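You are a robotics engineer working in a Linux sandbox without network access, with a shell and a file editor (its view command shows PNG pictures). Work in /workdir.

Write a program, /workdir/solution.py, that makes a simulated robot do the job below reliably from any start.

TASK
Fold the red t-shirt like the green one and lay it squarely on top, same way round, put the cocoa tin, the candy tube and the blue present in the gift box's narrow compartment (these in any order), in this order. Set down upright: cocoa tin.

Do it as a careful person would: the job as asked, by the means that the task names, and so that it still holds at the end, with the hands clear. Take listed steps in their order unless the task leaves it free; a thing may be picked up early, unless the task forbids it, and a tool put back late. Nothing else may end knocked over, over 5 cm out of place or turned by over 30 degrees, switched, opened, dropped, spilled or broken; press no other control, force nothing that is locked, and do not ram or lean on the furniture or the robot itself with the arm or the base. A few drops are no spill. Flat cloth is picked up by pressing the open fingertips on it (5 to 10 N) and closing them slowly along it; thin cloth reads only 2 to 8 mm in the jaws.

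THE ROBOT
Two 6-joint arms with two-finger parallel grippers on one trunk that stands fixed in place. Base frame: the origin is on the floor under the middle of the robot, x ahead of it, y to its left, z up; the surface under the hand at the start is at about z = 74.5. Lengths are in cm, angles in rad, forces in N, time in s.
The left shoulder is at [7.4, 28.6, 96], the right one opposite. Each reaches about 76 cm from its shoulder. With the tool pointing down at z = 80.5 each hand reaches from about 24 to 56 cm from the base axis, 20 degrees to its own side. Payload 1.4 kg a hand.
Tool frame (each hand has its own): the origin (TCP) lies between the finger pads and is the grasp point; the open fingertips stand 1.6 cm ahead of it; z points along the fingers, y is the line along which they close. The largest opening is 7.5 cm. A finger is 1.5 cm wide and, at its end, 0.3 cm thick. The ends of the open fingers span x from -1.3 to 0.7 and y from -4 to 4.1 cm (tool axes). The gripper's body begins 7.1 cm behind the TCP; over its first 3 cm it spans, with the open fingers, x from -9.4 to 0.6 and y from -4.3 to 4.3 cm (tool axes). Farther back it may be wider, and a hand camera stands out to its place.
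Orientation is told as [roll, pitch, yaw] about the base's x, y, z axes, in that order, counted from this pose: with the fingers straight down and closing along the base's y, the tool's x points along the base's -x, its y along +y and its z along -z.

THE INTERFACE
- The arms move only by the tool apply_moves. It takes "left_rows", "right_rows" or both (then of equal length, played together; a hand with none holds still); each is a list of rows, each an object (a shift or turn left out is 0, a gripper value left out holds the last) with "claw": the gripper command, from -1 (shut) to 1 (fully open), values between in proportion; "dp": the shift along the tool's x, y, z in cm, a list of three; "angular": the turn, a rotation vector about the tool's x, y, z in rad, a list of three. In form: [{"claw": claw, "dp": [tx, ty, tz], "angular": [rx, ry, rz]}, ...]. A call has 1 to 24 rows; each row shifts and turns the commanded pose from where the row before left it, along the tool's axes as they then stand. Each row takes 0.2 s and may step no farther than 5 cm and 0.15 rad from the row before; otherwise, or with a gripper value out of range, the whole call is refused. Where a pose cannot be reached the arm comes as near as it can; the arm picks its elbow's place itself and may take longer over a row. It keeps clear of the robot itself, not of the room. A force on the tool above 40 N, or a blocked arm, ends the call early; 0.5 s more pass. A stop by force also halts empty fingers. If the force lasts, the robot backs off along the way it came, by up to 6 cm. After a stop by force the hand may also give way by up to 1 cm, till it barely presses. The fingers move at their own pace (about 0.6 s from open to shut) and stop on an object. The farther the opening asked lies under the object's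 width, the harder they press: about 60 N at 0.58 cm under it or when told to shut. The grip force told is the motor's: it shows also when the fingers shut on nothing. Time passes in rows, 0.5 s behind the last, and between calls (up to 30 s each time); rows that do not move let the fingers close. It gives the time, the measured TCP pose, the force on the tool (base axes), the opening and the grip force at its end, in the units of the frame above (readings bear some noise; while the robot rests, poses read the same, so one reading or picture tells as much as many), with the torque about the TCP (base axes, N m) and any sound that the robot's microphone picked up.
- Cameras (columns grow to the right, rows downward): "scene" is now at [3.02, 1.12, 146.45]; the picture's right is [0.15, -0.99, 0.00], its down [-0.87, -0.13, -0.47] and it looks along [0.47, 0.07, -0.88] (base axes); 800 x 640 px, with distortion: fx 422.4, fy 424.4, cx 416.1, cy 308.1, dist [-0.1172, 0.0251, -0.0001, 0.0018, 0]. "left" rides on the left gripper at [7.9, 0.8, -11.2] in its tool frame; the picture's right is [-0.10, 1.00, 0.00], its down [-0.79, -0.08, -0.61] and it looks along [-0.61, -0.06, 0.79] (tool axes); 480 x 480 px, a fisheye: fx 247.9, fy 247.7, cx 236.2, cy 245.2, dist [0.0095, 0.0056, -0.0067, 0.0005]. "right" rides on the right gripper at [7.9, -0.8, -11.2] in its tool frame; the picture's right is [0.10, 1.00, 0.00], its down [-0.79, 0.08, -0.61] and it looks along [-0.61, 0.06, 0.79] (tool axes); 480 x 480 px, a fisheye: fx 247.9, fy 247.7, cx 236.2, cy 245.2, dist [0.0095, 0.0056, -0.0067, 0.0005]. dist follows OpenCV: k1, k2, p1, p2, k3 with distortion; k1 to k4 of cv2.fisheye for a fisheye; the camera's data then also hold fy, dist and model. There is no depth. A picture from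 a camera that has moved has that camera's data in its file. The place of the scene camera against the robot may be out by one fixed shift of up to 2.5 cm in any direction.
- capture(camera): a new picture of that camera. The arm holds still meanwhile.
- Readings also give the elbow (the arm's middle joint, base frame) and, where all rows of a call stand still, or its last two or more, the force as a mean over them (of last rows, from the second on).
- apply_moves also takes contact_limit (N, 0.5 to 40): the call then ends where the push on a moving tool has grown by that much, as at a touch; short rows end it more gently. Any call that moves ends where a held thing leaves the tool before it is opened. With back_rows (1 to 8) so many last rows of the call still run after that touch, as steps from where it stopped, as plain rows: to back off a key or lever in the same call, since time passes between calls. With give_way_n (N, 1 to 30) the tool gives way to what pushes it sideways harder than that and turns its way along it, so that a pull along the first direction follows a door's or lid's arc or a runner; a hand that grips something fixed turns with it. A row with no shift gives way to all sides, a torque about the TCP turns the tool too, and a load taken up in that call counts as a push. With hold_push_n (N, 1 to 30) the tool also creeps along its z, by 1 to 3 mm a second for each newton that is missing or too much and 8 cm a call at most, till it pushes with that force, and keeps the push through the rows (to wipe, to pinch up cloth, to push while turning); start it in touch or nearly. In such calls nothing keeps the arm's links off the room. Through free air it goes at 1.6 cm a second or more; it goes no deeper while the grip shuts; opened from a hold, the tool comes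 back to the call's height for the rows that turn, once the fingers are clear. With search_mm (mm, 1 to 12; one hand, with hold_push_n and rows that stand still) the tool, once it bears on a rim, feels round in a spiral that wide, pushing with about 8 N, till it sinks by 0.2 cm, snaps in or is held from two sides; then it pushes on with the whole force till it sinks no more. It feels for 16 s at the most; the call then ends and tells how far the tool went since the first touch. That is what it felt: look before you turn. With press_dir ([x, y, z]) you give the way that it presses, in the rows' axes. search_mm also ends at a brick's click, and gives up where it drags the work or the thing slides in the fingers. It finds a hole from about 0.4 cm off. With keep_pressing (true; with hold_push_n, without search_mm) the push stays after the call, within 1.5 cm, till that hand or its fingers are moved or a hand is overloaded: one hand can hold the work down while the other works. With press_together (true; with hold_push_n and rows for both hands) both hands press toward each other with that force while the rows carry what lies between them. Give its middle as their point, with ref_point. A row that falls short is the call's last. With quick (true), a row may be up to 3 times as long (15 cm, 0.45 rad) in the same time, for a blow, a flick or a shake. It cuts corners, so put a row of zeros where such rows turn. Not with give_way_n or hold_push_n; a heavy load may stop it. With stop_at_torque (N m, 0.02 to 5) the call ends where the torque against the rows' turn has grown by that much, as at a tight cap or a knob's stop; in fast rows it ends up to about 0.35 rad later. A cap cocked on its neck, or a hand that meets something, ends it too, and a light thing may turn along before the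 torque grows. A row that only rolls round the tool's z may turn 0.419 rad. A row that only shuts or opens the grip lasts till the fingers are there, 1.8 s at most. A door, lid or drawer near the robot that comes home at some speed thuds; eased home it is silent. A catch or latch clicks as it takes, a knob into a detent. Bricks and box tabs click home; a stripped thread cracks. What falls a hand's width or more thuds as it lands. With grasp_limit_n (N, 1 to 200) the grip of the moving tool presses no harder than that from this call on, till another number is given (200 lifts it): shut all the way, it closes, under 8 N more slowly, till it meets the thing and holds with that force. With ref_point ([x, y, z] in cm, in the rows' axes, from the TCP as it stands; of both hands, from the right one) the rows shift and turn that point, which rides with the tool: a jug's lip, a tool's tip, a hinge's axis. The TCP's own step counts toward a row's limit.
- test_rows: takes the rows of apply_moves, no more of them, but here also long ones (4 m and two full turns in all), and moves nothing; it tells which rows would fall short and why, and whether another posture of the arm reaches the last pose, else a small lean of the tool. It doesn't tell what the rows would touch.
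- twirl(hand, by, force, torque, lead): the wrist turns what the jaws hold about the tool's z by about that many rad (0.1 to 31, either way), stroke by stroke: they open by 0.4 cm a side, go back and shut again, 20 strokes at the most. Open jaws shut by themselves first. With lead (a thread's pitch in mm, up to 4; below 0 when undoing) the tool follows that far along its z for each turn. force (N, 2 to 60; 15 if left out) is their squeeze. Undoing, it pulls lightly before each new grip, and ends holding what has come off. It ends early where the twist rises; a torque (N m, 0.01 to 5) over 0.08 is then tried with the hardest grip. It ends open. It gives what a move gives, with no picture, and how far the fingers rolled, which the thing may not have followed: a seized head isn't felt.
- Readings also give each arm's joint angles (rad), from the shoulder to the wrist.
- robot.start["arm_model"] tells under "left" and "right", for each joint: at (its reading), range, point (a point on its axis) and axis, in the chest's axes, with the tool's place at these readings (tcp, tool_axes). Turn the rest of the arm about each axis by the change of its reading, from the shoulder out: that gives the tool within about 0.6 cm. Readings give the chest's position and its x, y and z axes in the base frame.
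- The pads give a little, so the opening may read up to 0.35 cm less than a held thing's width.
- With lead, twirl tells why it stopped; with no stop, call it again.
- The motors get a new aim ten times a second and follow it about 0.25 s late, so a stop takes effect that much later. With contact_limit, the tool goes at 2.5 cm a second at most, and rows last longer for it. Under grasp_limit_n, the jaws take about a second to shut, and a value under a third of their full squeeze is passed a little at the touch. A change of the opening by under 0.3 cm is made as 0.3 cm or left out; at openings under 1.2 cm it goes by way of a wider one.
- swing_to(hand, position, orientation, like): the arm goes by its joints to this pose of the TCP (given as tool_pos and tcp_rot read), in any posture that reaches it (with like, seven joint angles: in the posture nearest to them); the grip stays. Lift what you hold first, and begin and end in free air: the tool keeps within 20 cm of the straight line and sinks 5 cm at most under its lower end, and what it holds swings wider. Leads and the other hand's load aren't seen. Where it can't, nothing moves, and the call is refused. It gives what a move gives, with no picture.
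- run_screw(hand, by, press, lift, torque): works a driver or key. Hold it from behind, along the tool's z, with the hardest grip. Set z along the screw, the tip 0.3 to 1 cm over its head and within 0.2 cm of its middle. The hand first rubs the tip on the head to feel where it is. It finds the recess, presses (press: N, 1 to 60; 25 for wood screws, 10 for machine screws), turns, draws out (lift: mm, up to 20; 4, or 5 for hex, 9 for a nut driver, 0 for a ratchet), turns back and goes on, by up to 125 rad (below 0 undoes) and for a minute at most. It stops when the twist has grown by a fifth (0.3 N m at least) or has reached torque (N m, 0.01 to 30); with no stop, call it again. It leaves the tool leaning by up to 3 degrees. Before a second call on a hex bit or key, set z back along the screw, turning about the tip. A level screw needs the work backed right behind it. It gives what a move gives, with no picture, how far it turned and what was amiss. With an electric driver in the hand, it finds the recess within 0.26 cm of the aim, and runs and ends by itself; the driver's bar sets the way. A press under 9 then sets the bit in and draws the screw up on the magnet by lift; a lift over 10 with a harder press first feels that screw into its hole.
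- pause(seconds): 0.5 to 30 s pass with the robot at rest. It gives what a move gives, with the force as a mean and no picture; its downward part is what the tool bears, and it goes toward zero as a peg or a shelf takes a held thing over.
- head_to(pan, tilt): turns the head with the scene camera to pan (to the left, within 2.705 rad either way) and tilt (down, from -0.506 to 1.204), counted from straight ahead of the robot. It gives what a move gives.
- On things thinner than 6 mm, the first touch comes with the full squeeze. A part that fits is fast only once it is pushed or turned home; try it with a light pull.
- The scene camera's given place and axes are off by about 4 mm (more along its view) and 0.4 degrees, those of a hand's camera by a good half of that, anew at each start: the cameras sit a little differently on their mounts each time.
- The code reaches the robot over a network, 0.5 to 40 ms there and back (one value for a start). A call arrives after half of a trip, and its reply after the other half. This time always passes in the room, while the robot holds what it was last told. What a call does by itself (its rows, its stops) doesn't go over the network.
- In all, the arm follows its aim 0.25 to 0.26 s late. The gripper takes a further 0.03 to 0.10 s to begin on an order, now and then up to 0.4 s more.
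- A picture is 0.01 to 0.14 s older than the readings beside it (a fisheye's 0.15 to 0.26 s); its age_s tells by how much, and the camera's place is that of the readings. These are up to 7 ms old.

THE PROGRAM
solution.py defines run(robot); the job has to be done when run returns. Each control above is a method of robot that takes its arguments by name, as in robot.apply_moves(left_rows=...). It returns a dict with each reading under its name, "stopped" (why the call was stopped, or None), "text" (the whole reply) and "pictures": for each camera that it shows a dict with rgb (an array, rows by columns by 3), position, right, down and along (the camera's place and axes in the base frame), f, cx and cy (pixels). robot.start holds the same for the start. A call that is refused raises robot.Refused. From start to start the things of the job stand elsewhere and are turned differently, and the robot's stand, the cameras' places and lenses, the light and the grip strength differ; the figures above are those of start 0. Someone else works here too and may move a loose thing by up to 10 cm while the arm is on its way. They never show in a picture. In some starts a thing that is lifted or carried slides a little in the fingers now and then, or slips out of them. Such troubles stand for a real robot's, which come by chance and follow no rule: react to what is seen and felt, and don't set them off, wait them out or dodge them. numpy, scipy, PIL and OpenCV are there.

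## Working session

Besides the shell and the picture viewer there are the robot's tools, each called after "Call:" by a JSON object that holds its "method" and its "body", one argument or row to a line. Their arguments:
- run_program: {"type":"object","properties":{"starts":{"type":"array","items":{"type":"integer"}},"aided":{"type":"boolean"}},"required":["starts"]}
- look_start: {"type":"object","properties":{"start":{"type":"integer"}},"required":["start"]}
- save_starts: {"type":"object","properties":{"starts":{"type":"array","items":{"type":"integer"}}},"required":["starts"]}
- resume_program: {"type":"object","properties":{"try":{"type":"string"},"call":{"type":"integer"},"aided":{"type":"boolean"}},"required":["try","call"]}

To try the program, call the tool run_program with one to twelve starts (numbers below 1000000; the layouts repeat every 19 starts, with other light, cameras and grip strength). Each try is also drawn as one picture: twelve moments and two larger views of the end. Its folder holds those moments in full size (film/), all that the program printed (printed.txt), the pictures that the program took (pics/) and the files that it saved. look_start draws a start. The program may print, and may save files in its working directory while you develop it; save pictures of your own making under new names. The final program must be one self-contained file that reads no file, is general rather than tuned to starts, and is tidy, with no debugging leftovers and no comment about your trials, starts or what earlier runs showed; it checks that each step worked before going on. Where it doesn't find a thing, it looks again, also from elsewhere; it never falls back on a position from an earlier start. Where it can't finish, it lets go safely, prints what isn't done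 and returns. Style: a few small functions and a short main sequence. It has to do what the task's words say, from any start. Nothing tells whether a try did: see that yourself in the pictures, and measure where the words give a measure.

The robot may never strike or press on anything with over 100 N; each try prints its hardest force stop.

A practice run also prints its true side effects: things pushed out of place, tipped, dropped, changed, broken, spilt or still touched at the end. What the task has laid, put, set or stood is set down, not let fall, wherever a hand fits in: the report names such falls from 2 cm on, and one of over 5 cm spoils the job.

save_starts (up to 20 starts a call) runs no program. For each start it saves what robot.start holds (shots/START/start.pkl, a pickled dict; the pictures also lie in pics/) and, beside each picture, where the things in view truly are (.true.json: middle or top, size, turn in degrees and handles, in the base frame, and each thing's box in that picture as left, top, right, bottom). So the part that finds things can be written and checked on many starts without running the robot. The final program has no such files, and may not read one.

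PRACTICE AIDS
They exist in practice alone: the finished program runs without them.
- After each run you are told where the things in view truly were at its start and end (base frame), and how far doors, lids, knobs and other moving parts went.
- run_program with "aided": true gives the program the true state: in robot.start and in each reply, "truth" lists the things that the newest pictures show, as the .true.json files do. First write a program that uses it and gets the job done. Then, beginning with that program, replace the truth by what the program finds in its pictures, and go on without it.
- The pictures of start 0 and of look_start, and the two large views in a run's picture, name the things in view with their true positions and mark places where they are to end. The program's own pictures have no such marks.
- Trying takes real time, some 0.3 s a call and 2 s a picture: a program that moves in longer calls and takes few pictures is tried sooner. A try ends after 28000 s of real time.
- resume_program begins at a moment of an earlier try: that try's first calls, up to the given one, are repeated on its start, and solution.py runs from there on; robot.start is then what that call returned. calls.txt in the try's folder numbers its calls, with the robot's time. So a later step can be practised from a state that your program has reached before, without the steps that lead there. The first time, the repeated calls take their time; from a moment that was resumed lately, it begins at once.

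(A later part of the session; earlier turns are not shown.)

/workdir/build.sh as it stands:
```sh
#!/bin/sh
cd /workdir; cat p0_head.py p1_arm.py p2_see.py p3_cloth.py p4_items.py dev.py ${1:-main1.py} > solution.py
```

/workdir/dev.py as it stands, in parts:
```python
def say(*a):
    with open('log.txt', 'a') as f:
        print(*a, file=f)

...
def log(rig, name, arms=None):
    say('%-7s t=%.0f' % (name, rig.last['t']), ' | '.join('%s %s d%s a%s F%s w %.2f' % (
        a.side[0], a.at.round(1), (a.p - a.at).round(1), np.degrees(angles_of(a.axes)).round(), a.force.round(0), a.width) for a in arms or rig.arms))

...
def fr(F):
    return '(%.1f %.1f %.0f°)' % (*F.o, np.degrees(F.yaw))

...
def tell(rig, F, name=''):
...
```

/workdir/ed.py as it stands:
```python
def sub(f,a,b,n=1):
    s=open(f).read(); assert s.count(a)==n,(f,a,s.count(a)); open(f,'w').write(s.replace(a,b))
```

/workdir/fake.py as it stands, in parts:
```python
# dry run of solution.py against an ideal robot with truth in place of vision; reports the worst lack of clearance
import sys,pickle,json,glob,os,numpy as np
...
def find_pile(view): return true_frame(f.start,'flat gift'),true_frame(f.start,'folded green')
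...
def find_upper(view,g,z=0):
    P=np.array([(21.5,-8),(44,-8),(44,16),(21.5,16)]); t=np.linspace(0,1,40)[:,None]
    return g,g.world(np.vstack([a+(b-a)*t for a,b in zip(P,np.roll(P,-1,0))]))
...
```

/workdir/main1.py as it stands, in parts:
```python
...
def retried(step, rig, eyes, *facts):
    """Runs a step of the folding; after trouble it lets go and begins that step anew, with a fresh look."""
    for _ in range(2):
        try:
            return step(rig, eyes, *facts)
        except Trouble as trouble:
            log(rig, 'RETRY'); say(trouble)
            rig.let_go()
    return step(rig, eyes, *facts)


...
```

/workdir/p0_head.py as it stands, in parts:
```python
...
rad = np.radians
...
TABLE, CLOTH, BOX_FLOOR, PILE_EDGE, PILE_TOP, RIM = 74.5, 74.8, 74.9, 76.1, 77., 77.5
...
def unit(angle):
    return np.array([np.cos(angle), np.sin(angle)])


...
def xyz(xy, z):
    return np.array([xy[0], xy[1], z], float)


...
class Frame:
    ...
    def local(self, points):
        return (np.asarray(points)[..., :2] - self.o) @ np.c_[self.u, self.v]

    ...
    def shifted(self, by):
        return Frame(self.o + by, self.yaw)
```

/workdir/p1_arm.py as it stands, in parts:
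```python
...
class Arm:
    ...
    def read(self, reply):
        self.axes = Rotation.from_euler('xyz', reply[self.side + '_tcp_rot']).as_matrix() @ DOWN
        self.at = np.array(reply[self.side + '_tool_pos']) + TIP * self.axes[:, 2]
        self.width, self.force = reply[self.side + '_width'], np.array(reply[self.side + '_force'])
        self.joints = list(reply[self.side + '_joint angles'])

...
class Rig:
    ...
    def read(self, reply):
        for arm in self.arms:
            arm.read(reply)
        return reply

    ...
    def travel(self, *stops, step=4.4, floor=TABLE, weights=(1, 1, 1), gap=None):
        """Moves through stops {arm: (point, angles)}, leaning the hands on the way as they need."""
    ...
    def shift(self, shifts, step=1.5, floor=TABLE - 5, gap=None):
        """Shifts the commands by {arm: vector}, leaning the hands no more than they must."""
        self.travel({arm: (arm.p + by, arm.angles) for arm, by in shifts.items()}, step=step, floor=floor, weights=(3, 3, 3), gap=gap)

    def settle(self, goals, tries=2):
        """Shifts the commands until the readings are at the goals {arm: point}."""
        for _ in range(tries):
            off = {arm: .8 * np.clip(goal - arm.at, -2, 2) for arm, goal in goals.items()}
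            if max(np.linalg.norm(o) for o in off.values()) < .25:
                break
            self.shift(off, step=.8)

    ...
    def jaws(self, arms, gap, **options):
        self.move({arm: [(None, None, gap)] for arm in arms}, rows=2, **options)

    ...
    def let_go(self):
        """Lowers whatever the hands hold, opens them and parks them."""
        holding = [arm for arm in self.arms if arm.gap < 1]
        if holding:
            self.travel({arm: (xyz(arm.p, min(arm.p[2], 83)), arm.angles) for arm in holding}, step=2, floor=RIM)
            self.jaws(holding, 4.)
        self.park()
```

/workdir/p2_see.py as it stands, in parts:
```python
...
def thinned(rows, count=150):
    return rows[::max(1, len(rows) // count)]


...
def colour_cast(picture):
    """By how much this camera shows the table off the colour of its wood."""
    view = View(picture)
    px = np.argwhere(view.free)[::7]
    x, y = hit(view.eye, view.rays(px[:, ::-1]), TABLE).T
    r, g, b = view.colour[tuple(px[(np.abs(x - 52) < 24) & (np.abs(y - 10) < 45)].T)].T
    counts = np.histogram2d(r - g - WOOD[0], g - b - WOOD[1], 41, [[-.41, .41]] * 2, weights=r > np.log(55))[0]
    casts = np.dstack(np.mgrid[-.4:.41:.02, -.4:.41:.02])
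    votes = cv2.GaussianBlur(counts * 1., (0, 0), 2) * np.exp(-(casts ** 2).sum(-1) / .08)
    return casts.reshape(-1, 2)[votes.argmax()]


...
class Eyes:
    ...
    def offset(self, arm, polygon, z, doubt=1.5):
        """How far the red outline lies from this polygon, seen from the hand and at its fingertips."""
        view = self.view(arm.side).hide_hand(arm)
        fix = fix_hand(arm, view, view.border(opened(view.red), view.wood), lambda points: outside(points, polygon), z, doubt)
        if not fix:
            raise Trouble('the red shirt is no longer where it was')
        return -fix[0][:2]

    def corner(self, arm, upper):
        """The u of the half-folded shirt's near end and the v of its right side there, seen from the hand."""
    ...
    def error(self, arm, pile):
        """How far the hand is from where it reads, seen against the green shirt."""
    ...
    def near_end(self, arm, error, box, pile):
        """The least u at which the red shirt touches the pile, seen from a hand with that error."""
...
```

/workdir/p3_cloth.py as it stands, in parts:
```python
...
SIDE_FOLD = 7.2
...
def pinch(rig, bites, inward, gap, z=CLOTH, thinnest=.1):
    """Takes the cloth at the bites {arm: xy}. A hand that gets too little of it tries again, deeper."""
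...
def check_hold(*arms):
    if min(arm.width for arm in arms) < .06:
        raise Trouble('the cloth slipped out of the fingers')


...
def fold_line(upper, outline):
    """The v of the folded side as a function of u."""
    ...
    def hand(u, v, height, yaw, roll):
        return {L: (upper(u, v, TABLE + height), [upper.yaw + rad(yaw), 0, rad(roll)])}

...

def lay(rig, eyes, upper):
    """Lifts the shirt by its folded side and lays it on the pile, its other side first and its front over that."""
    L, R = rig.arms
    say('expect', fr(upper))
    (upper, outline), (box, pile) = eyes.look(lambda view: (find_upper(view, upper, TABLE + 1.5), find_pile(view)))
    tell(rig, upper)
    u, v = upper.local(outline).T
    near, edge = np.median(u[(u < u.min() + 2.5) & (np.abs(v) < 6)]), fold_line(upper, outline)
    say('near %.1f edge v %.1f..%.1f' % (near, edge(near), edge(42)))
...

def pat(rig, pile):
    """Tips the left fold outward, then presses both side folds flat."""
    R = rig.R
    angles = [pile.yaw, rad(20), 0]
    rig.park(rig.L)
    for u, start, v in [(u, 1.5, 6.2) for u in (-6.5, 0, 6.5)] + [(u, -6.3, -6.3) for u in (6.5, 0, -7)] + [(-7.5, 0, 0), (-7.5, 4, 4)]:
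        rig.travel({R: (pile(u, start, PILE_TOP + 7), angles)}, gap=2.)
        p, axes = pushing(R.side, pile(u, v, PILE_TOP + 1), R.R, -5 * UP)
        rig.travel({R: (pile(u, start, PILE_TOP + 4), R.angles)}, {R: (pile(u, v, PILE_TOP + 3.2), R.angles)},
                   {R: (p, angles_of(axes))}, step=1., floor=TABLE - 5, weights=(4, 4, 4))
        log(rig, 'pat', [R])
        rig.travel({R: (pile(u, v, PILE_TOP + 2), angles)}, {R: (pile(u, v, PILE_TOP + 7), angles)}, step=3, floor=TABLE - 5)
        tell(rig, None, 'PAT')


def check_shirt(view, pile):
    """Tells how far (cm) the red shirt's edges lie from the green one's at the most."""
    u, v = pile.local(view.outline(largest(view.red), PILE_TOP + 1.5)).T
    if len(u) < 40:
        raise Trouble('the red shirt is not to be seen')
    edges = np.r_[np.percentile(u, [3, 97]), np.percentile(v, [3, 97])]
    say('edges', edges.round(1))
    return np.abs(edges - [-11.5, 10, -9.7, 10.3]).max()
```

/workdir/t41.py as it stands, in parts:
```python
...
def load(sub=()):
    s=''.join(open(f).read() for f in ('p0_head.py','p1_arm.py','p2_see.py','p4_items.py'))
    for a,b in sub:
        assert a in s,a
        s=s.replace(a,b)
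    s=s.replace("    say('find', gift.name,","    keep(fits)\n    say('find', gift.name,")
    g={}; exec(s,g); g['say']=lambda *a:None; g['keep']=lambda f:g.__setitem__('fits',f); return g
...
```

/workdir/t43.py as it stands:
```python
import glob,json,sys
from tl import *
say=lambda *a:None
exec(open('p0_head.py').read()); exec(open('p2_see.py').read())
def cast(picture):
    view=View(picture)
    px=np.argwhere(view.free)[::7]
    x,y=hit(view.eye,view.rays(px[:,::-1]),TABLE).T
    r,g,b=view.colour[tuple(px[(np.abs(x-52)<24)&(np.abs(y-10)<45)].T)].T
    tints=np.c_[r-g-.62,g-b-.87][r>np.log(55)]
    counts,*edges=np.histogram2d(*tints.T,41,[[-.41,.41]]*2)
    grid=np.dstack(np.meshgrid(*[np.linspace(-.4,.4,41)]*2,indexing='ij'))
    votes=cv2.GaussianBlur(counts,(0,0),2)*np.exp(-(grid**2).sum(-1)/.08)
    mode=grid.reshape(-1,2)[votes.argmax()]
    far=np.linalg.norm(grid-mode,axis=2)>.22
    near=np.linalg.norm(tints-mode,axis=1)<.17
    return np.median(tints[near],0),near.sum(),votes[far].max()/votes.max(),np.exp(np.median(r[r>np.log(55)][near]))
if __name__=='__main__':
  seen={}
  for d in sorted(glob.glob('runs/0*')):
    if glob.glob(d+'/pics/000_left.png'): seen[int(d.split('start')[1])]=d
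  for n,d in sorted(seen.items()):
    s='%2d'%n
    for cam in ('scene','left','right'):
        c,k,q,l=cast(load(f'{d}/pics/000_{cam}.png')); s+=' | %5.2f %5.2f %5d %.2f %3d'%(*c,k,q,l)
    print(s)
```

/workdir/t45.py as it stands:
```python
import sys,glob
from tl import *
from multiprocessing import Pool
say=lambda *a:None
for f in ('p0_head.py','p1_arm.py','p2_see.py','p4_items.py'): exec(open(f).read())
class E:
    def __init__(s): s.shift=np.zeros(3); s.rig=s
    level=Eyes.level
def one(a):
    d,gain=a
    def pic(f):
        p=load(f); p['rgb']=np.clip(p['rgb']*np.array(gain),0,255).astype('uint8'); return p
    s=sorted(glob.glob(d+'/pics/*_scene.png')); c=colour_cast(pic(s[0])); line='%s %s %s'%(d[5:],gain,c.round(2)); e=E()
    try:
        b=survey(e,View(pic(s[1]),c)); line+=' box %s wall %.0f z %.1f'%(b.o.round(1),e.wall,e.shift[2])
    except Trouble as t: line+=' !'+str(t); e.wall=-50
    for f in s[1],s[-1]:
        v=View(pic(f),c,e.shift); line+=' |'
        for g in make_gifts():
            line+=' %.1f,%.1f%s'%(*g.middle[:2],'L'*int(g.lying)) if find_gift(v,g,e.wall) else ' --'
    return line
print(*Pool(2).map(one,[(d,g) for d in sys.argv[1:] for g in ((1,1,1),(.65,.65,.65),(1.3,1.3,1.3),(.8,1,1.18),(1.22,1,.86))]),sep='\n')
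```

```bash
cd /workdir && sed -i 's/^say=lambda \*a:None$/say=fr=lambda *a:None/' t45.py && python t45.py runs/041_start{89,75,77,86,92} runs/040_start28
```

```text
041_start89 (1, 1, 1) [-0.22 -0.14] box [44.6 -6.9] wall -42 z -0.9 | 30.2,-29.0 41.3,-25.4 48.2,-25.1 | 57.3,-8.2 57.6,-1.2 57.3,-15.2
041_start89 (0.65, 0.65, 0.65) [-0.22 -0.16] box [44.5 -6.9] wall -42 z -0.9 | 30.3,-29.0 41.3,-25.4 48.3,-25.1 | 57.4,-8.2 57.7,-1.2 57.5,-15.3
041_start89 (1.3, 1.3, 1.3) [-0.2  -0.12] box [44.6 -6.8] wall -42 z -1.0 | 30.2,-29.0 41.2,-25.3 48.1,-25.0 | 57.1,-8.1 57.6,-1.2 57.3,-15.2
041_start89 (0.8, 1, 1.18) [-0.38 -0.12] box [44.6 -6.8] wall -42 z -1.1 | 30.2,-28.9 41.1,-25.3 48.1,-25.0 | 57.2,-8.1 57.4,-1.2 57.3,-15.2
041_start89 (1.22, 1, 0.86) [-0.04 -0.02] box [44.6 -6.9] wall -42 z -0.9 | 30.3,-29.1 41.3,-25.4 48.0,-25.0 | 57.2,-8.2 57.7,-1.2 57.4,-15.3
041_start75 (1, 1, 1) [0. 0.] box [ 55.4 -20.7] wall -54 z -1.2 | 42.8,-46.5 50.3,-50.4 55.1,-42.3 | 66.8,-20.5 67.7,-12.5 69.5,-26.9
041_start75 (0.65, 0.65, 0.65) [-0.02 -0.04] box [ 55.4 -20.7] wall -54 z -1.2 | -- 50.3,-50.5 55.2,-42.3 | 66.7,-20.6 67.7,-12.5 69.5,-26.9
041_start75 (1.3, 1.3, 1.3) [0.   0.02] box [ 55.4 -20.6] wall -54 z -1.3 | 42.8,-46.7 50.3,-50.3 55.1,-42.4 | 66.7,-20.5 67.6,-12.4 69.5,-26.9
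041_start75 (0.8, 1, 1.18) [-0.22 -0.12] box [ 55.4 -20.6] wall -54 z -1.2 | 42.8,-46.6 50.3,-50.4 55.1,-42.4 | 66.7,-20.5 67.6,-12.4 69.7,-26.9
041_start75 (1.22, 1, 0.86) [0.18 0.14] box [ 55.4 -20.6] wall -54 z -1.2 | 42.9,-46.6 50.2,-50.4 55.1,-42.4 | 66.8,-20.6 67.6,-12.4 69.4,-26.9
041_start77 (1, 1, 1) [0.   0.02] box [ 45.9 -17.4] wall -43 z -0.7 | 33.1,-35.3 23.0,-30.8 42.6,-35.6 | 59.1,-18.5 59.6,-11.9 59.3,-25.9
041_start77 (0.65, 0.65, 0.65) [-0.02 -0.02] box [ 45.8 -17.4] wall -43 z -0.6 | 33.1,-35.3 23.0,-30.8 42.6,-35.6 | 59.1,-18.7 59.7,-11.9 59.3,-25.8
041_start77 (1.3, 1.3, 1.3) [0.   0.04] box [ 45.9 -17.4] wall -43 z -0.7 | 33.0,-35.3 22.9,-30.8 42.6,-35.6 | 59.1,-18.6 59.6,-11.9 59.2,-25.9
041_start77 (0.8, 1, 1.18) [-0.22 -0.08] box [ 45.9 -17.4] wall -43 z -0.7 | 33.1,-35.3 23.0,-30.9 42.6,-35.5 | 59.0,-18.5 59.6,-11.9 59.2,-25.9
041_start77 (1.22, 1, 0.86) [-0.08 -0.2 ] !the box is not to be seen | 33.3,-35.7 23.3,-31.1 -- | -- -- --
041_start86 (1, 1, 1) [0.   0.02] box [36.  -9.8] wall -42 z -0.5 | 21.7,-31.8 38.7,-28.4 46.8,-34.9 | 49.0,-10.7 48.8,-3.4 49.5,-17.4
041_start86 (0.65, 0.65, 0.65) [-0.02 -0.02] box [35.9 -9.8] wall -43 z -0.4 | 21.7,-31.9 38.7,-28.4 47.0,-34.9 | 48.9,-10.5 48.9,-3.4 49.6,-17.5
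041_start86 (1.3, 1.3, 1.3) [0.   0.04] box [36.  -9.9] wall -42 z -0.5 | 21.7,-31.9 38.7,-28.4 46.8,-34.8 | 48.8,-10.5 48.5,-3.4 49.5,-17.4
041_start86 (0.8, 1, 1.18) [-0.2 -0.1] box [36.  -9.9] wall -42 z -0.5 | 21.7,-31.8 38.6,-28.3 46.9,-34.9 | 48.8,-10.5 48.8,-3.4 49.5,-17.4
041_start86 (1.22, 1, 0.86) [0.18 0.14] box [36.  -9.8] wall -42 z -0.5 | 21.7,-31.8 38.7,-28.4 46.8,-34.9 | 48.9,-10.5 48.7,-3.4 49.4,-17.4
041_start92 (1, 1, 1) [ 0.02 -0.04] box [ 53.4 -21.5] wall -52 z -1.5 | 33.6,-43.4 56.0,-45.5 43.1,-44.4 | 66.0,-25.2 67.4,-18.4 64.2,-31.7
041_start92 (0.65, 0.65, 0.65) [ 0.   -0.08] box [ 53.4 -21.4] wall -52 z -1.5 | 33.6,-43.4 56.0,-45.5 43.1,-44.4 | 66.0,-25.2 67.5,-18.4 64.1,-31.7
041_start92 (1.3, 1.3, 1.3) [ 0.02 -0.02] box [ 53.4 -21.4] wall -52 z -1.5 | 33.6,-43.3 55.9,-45.4 43.1,-44.4 | 66.0,-25.2 67.4,-18.4 64.1,-31.7
041_start92 (0.8, 1, 1.18) [-0.2  -0.16] box [ 53.4 -21.5] wall -52 z -1.5 | 33.6,-43.4 55.8,-45.4 43.1,-44.4 | 65.8,-25.2 67.4,-18.4 64.2,-31.7
041_start92 (1.22, 1, 0.86) [0.2  0.08] box [ 53.4 -21.5] wall -52 z -1.5 | 33.6,-43.4 55.9,-45.4 43.1,-44.5 | 66.0,-25.2 67.4,-18.4 64.1,-31.7
040_start28 (1, 1, 1) [0.12 0.06] box [ 52.2 -10.6] wall -44 z -2.0 | 34.2,-33.4 55.1,-33.0 47.6,-32.3 | 64.6,-12.8 64.5,-6.4 65.1,-19.0
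040_start28 (0.65, 0.65, 0.65) [0.1  0.02] box [ 52.1 -10.6] wall -44 z -1.9 | 34.2,-33.5 55.1,-33.1 47.6,-32.2 | 64.5,-12.8 64.6,-6.4 65.0,-18.9
040_start28 (1.3, 1.3, 1.3) [0.12 0.1 ] box [ 52.2 -10.5] wall -43 z -2.1 | 34.1,-33.4 55.1,-33.0 47.5,-32.3 | 64.4,-12.8 64.4,-6.4 65.0,-18.9
040_start28 (0.8, 1, 1.18) [-0.1  -0.04] box [ 52.2 -10.6] wall -43 z -2.0 | 34.2,-33.4 55.1,-33.0 47.5,-32.2 | 64.5,-12.7 64.5,-6.4 65.0,-18.9
040_start28 (1.22, 1, 0.86) [ 0.06 -0.12] box [ 51.8 -10.1] wall -44 z -1.5 | 34.3,-33.7L 55.5,-33.3 47.9,-32.5 | -- -- --
```

```bash
cd /workdir && python - <<'E'
from ed import sub
sub('p2_see.py','''    casts = np.dstack(np.mgrid[-.4:.41:.02, -.4:.41:.02])
    votes = cv2.GaussianBlur(counts * 1., (0, 0), 2) * np.exp(-(casts ** 2).sum(-1) / .08)
    return casts.reshape(-1, 2)[votes.argmax()]
''','''    rg, gb = np.mgrid[-.4:.41:.02, -.4:.41:.02]
    best = np.argmax(cv2.GaussianBlur(counts * 1., (0, 0), 2) * np.exp(2 * (rg + gb) - 10 * (rg - gb) ** 2))
    return np.array([rg.flat[best], gb.flat[best]])
''')
sub('p2_see.py','''"""By how much this camera shows the table off the colour of its wood."""''','''"""By how much the camera shows the wood off its colour. The wood is the warmest of the table's frequent colours."""''')
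E
cat > t46.py <<'E'
from t43 import *
from multiprocessing import Pool
def one(a):
    n,cam=a; p=load(f'shots/{n}/pics/000_{cam}.png'); ref=cast(p)[0]; out=[]
    for gain in ((1,1,1),(.75,1,1.22),(1.3,1,.82)):
        q=dict(p); q['rgb']=np.clip(p['rgb']*np.array(gain),0,255).astype('uint8')
        out+=list(colour_cast(q)-ref-np.log([gain[0],1/gain[2]])*[.95,.85])
    return out
R=np.array(Pool(2).map(one,[(n,c) for n in list(range(19))+list(range(1000,1060)) for c in ('scene','left','right')]))
np.set_printoptions(precision=2,suppress=True,linewidth=200); print(np.percentile(R,[0,2,50,98,100],axis=0))
E
python t46.py; python t45.py runs/041_start{89,77} runs/040_start28 | cut -c1-170
```

```text
[[-0.01 -0.01 -0.02 -0.02 -0.01  0.01]
 [-0.01 -0.01 -0.02 -0.02 -0.01  0.01]
 [ 0.01  0.01  0.    0.01  0.01  0.03]
 [ 0.02  0.04  0.01  0.03  0.04  0.09]
 [ 0.03  0.07  0.02  0.04  0.08  0.25]]
041_start89 (1, 1, 1) [-0.22 -0.14] box [44.6 -6.9] wall -42 z -0.9 | 30.2,-29.0 41.3,-25.4 48.2,-25.1 | 57.3,-8.2 57.6,-1.2 57.3,-15.2
041_start89 (0.65, 0.65, 0.65) [-0.22 -0.18] box [44.5 -6.9] wall -42 z -0.9 | 30.3,-29.0 41.3,-25.4 48.3,-25.1 | 57.4,-8.2 57.7,-1.2 57.5,-15.3
041_start89 (1.3, 1.3, 1.3) [-0.22 -0.14] box [44.6 -6.9] wall -42 z -1.0 | 30.2,-29.0 41.2,-25.3 48.0,-25.0 | 57.1,-8.1 57.6,-1.2 57.4,-15.2
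041_start89 (0.8, 1, 1.18) [-0.4 -0.2] box [44.6 -6.8] wall -42 z -1.0 | 30.2,-29.0 41.2,-25.3 48.2,-25.0 | 57.2,-8.1 57.6,-1.3 57.3,-15.2
041_start89 (1.22, 1, 0.86) [-0.04  0.  ] box [44.6 -6.9] wall -42 z -0.9 | 30.2,-29.0 41.2,-25.3 48.1,-25.1 | 57.2,-8.2 57.7,-1.2 57.4,-15.3
041_start77 (1, 1, 1) [0.   0.04] box [ 45.9 -17.4] wall -43 z -0.7 | 33.1,-35.3 23.0,-30.8 42.6,-35.6 | 59.1,-18.5 59.6,-11.9 59.2,-25.9
041_start77 (0.65, 0.65, 0.65) [-0.02 -0.02] box [ 45.8 -17.4] wall -43 z -0.6 | 33.1,-35.3 23.0,-30.8 42.6,-35.6 | 59.1,-18.7 59.7,-11.9 59.3,-25.8
041_start77 (1.3, 1.3, 1.3) [0.   0.06] box [ 45.9 -17.4] wall -43 z -0.7 | 33.1,-35.3 22.9,-30.8 42.6,-35.5 | 59.0,-18.6 59.6,-11.9 59.1,-25.8
041_start77 (0.8, 1, 1.18) [-0.22 -0.1 ] box [ 45.9 -17.4] wall -43 z -0.7 | 33.0,-35.3 23.0,-30.9 42.6,-35.6 | 59.0,-18.5 59.6,-11.9 59.2,-25.9
041_start77 (1.22, 1, 0.86) [0.18 0.16] box [ 45.9 -17.4] wall -43 z -0.7 | 33.0,-35.3 23.0,-30.8 42.6,-35.5 | 59.1,-18.6 59.6,-11.9 59.2,-25.9
040_start28 (1, 1, 1) [0.12 0.08] box [ 52.3 -10.6] wall -44 z -2.0 | 34.2,-33.4 55.1,-33.0 47.6,-32.3 | 64.6,-12.8 64.6,-6.5 65.1,-18.9
040_start28 (0.65, 0.65, 0.65) [0.1  0.04] box [ 52.1 -10.6] wall -44 z -1.9 | 34.2,-33.5 55.1,-33.1 47.6,-32.2 | 64.5,-12.8 64.5,-6.4 65.1,-18.9
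040_start28 (1.3, 1.3, 1.3) [0.14 0.14] box [ 52.1 -10.7] wall -43 z -2.1 | 34.1,-33.4 55.0,-33.0 47.6,-32.3 | 64.5,-12.8 64.5,-6.4 65.0,-19.0
040_start28 (0.8, 1, 1.18) [-0.08 -0.02] box [ 52.1 -10.5] wall -43 z -2.0 | 34.1,-33.4 55.0,-33.0 47.7,-32.3 | 64.5,-12.7 64.5,-6.4 65.0,-19.0
040_start28 (1.22, 1, 0.86) [0.32 0.24] box [ 52.2 -10.6] wall -43 z -2.0 | 34.1,-33.4 55.1,-33.1 47.5,-32.3 | 64.4,-12.8 64.4,-6.4 65.0,-19.0
```

```bash
cd /workdir && grep -l "no look at the fold" runs/0{35,39,41}_*/log.txt; grep -h "^edges" runs/0{39,41}_*/log.txt | tr -d '[]' | awk '{a+=$2;b+=$3;c+=$4;d+=$5;n++; printf "%s %s %s %s | ",$2,$3,$4,$5} END{print "\nmean",a/n,b/n,c/n,d/n}'; python - <<'E'
s=open('p3_cloth.py').read()
a=s.index('def lay(rig, eyes, upper):'); b=s.index('def pat(rig, pile):')
new='''class Fold:
    """The shirt's folded side: where along it each hand takes it, and the poses of the hands that hold it."""

    def __init__(self, rig, upper, outline, pile):
        u, v = upper.local(outline).T
        near = np.median(u[(u < u.min() + 2.5) & (np.abs(v) < 6)])
        self.upper, self.outline, self.pile, self.line = upper, outline, pile, fold_line(upper, outline)
        self.along, self.middle = {rig.L: 37., rig.R: near + 2.1}, (near + 42.8) / 2
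        self.lean = {rig.L: rad([-3, 0, -35]), rig.R: rad([10, 23, 5])}
        self.errors, self.tilt = {}, 0.
        say('near %.1f edge v %.1f..%.1f' % (near, self.line(near), self.line(42)))

    def pose(self, arm, v, z, angles):
        """The hand by so much to the left of its place on the fold."""
        return self.upper(self.along[arm], self.line(self.along[arm]) + v, z), angles + [self.upper.yaw, 0, 0]

    def lifted(self, v, z):
        return {arm: self.pose(arm, v, z, angles) for arm, angles in self.lean.items()}

    def over(self, v, height, slope=0., skew=0.):
        """The hands over the pile, where the cloth runs up to them leaning left by the slope."""
        hands = {}
        for (arm, u), sign in zip(self.along.items(), (1, -1)):
            extra = -self.line(u) - SIDE_FOLD + sign * self.tilt
            up, left = unit(rad(slope)) * [extra, (extra + sign) / 2]
            p = self.pile(u - self.middle + .1 * sign, v + left + skew * sign, PILE_TOP + height + up)
            hands[arm] = p - self.errors[arm], self.lean[arm] + [self.pile.yaw, 0, -rad(slope) / 3 * (sign < 0)]
        return hands


def approach(rig, eyes, fold, arm, look, angles, v):
    """Takes the hand's error over the pile, then brings the hand over the folded side."""
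    pile = fold.pile
    spot, look = (max(fold.along[arm] - fold.middle, 29 - pile.o[0], -6), 4), look + [pile.yaw, 0, 0]
    rig.travel({arm: (pile(*spot, 92), look)}, {arm: (pile(*spot, 85), look)}, gap=5.8)
    fold.errors[arm] = eyes.error(arm, pile)
    rig.travel({arm: fold.pose(arm, -3 * (arm is rig.R), 86, angles)}, {arm: fold.pose(arm, v, TABLE + 6, angles)}, weights=(1.2, .7, 4))


def take_fold(rig, eyes, fold):
    """Pinches the folded side at the shoulder with the left hand and at the near end with the right."""
    L, R = rig.arms
    upper = fold.upper
    approach(rig, eyes, fold, L, rad([-3, 0, -25]), rad([0, 0, 6]), .5)
    bite = fold.pose(L, 3.4, TABLE, np.zeros(3))[0][:2] + eyes.offset(L, thinned(fold.outline), TABLE + 1.5, 2)
    pinch(rig, {L: bite}, upper.v, 5.8, TABLE + .5, .37)
    rig.travel({L: (xyz(L.p[:2] - 1.5 * upper.v, TABLE + 2.5), rad([-3, 0, -52]) + [upper.yaw, 0, 0])})
    approach(rig, eyes, fold, R, rad([10, 12, 0]), rad([10, 22, 5]), 1.5)
    pinch(rig, {R: upper(*np.add(eyes.corner(R, upper), (2.3, 2.9)))}, upper.v, 5.6, TABLE + .5, .35)


def land_sleeve(rig, eyes, fold, box):
    """Lays the hanging sleeve on the pile from left to right. If it lands askew, lifts it and lays it anew."""
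    over = fold.over
    rig.travel(fold.lifted(3, 90), fold.lifted(-3, 106), over(5.6, 32.5), step=2.5, weights=(1, 1, .5))
    for tries_left in (2, 1, 0):
        rig.read(rig.robot.pause(seconds=1))
        check_hold(*rig.arms)
        rig.travel(over(4.6, 30, 0, .6), over(-2.6, 23, 0, 1.2), over(-6.6, 18.5, 0, 1.2), step=1.5, floor=RIM, weights=(1, 1, .5))
        off = eyes.near_end(rig.R, fold.errors[rig.R], box, fold.pile) + 11.2
        say('off', round(off, 1), 'tilt', round(fold.tilt, 1)); tell(rig, None, 'MID')
        if abs(off) < 1.3 - .2 * tries_left or not tries_left:
            return
        fold.tilt = np.clip(fold.tilt - .4 * off, -1.4, 1.4)
        rig.travel(over(-2.6, 23.5), over(4.6, 30), over(5.6, 32.5), step=2, floor=RIM, weights=(1, 1, .5))


def lay(rig, eyes, upper):
    """Lays the shirt on the pile, its open side first and its front over that. Gives the pile for the right hand."""
    say('expect', fr(upper))
    (upper, outline), (box, pile) = eyes.look(lambda view: (find_upper(view, upper, TABLE + 1.5), find_pile(view)))
    tell(rig, upper)
    fold = Fold(rig, upper, outline, pile)
    take_fold(rig, eyes, fold)
    land_sleeve(rig, eyes, fold, box)
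    over, end = fold.over, fold.over(5.5, 3, 90)
    rig.travel(over(-6.4, 14.5, 10, 1.2), over(-5, 12, 20, .6), over(-1, 8.9, 45), over(3.2, 5.6, 70), end, step=1.5, floor=RIM)
    rig.settle({arm: p + xyz(pile.u * ((arm.at - p)[:2] @ pile.u), 0) for arm, (p, _) in end.items()})
    rig.read(rig.robot.pause(seconds=1))
    log(rig, 'laid'); tell(rig, None, 'LAID')
    check_hold(*rig.arms)
    rig.jaws(rig.arms, 4.)
    rig.shift({arm: xyz(2.5 * pile.v, 1.5) for arm in rig.arms})
    eyes.shift[:2] -= fold.errors[rig.R][:2]
    return pile.shifted(-fold.errors[rig.R][:2])


'''
s=s[:a]+new+s[b:]
old="""    for u, start, v in [(u, 1.5, 6.2) for u in (-6.5, 0, 6.5)] + [(u, -6.3, -6.3) for u in (6.5, 0, -7)] + [(-7.5, 0, 0), (-7.5, 4, 4)]:
"""
assert old in s
s=s.replace(old,"""    presses = (6.5, -6), (0, -6), (-7, -6), (-7.5, .5), (-7.5, 4.5), (-3, 6.7), (-7.5, 7)
    for u, start, v in [(u, 2, 6.6) for u in (-6.5, 0, 6.5)] + [(u, v, v) for u, v in presses]:
""")
open('p3_cloth.py','w').write(s)
E
./build.sh main1.py && python fake.py 3 14 2>&1 | grep -v reachR | tail
```

```text
-11.3 11.3 -10.4 9.6 | -12.1 9.3 -10.1 10.8 | -12.1 10.2 -8.8 10.7 | -12.1 9.5 -9.9 10.8 | -11.6 10. -11.3 9.1 | -11.1 11.1 -9.1 11. | -11.6 10.5 -9.1 11.1 | -12.6 11. -10.1 9.5 | -11.3 10.6 -9. 10.8 | -12.6 9.6 -11.2 9.8 | -10.7 10.2 -11.5 10.9 | -11.5 11.8 -9.3 10.7 | -11.3 10.2 -10.7 10.1 | -11.8 10.2 -10.5 10.3 | -11.7 10.2 -10.7 9.3 | -11.2 9.7 -11.1 9.6 | -10.6 9.9 -10.2 10.2 | -12.1 9.5 -11.3 10.4 | -12. 10.1 -9.9 10.1 | -11.1 9.9 -9.6 9.3 | -10.9 10.2 -9.7 9.2 | -11.4 9.6 -9.5 9.3 | -12. 10.1 -9.9 10.7 | -11.9 10.3 -9.6 10.3 | -11.3 10. -11.1 10.1 | -10.9 10.4 -10.1 10.2 | 
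mean -11.5692 10.2077 -10.1423 10.15
Done.
3
   t=204
Done.
14
   t=214
```

```bash
cd /workdir && python - <<'E'
from ed import sub
sub('p3_cloth.py',"""tell(rig, None, 'LAID')
    check_hold(*rig.arms)
""","""tell(rig, None, 'LAID')
""")
sub('p3_cloth.py',"[-11.5, 10, -9.7, 10.3]","[-11.5, 10.2, -9.5, 10.5]")
sub('main1.py',"""        rig.let_go()
    print('Not""","""        with suppress(Trouble):
            rig.let_go()
    print('Not""")
E
cat > tidy.py <<'E'
# writes the final solution.py: the parts without their logging lines
import ast,re,sys
src=''.join(open(f).read() for f in 'p0_head.py p1_arm.py p2_see.py p3_cloth.py p4_items.py main1.py'.split())
DEV={'say','log','snap','tell','dump'}
lines=src.split('\n'); by={}
for n in ast.walk(ast.parse(src)):
    if isinstance(n,ast.stmt) and not hasattr(n,'body'): by.setdefault(n.lineno,[]).append(n)
def dev(n): return isinstance(n,ast.Expr) and isinstance(n.value,ast.Call) and getattr(n.value.func,'id',0) in DEV
drop=set()
for k,ns in by.items():
    if any(map(dev,ns)):
        for n in ns:
            assert dev(n) or re.search('pause|true_frame',ast.unparse(n)),lines[k-1]
            drop|=set(range(n.lineno,n.end_lineno+1))
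out='\n'.join(l for i,l in enumerate(lines,1) if i not in drop)
ast.parse(out)
assert not re.search(r'\b(say|log|snap|tell|dump|fr|truth|true_frame|open)\(',out.replace('np.log(','')), 'leftover'
open(sys.argv[1] if len(sys.argv)>1 else 'solution.py','w').write(out)
print(len(out.split('\n')),'lines,',len(drop),'dropped')
E
python tidy.py /tmp/final.py; python -m pyflakes /tmp/final.py 2>&1 | head; ./build.sh main1.py; python fake.py 5 | grep -v reachR
```

```text
1305 lines, 47 dropped
python3.13: No module named pyflakes
Done.
5
   t=205
```

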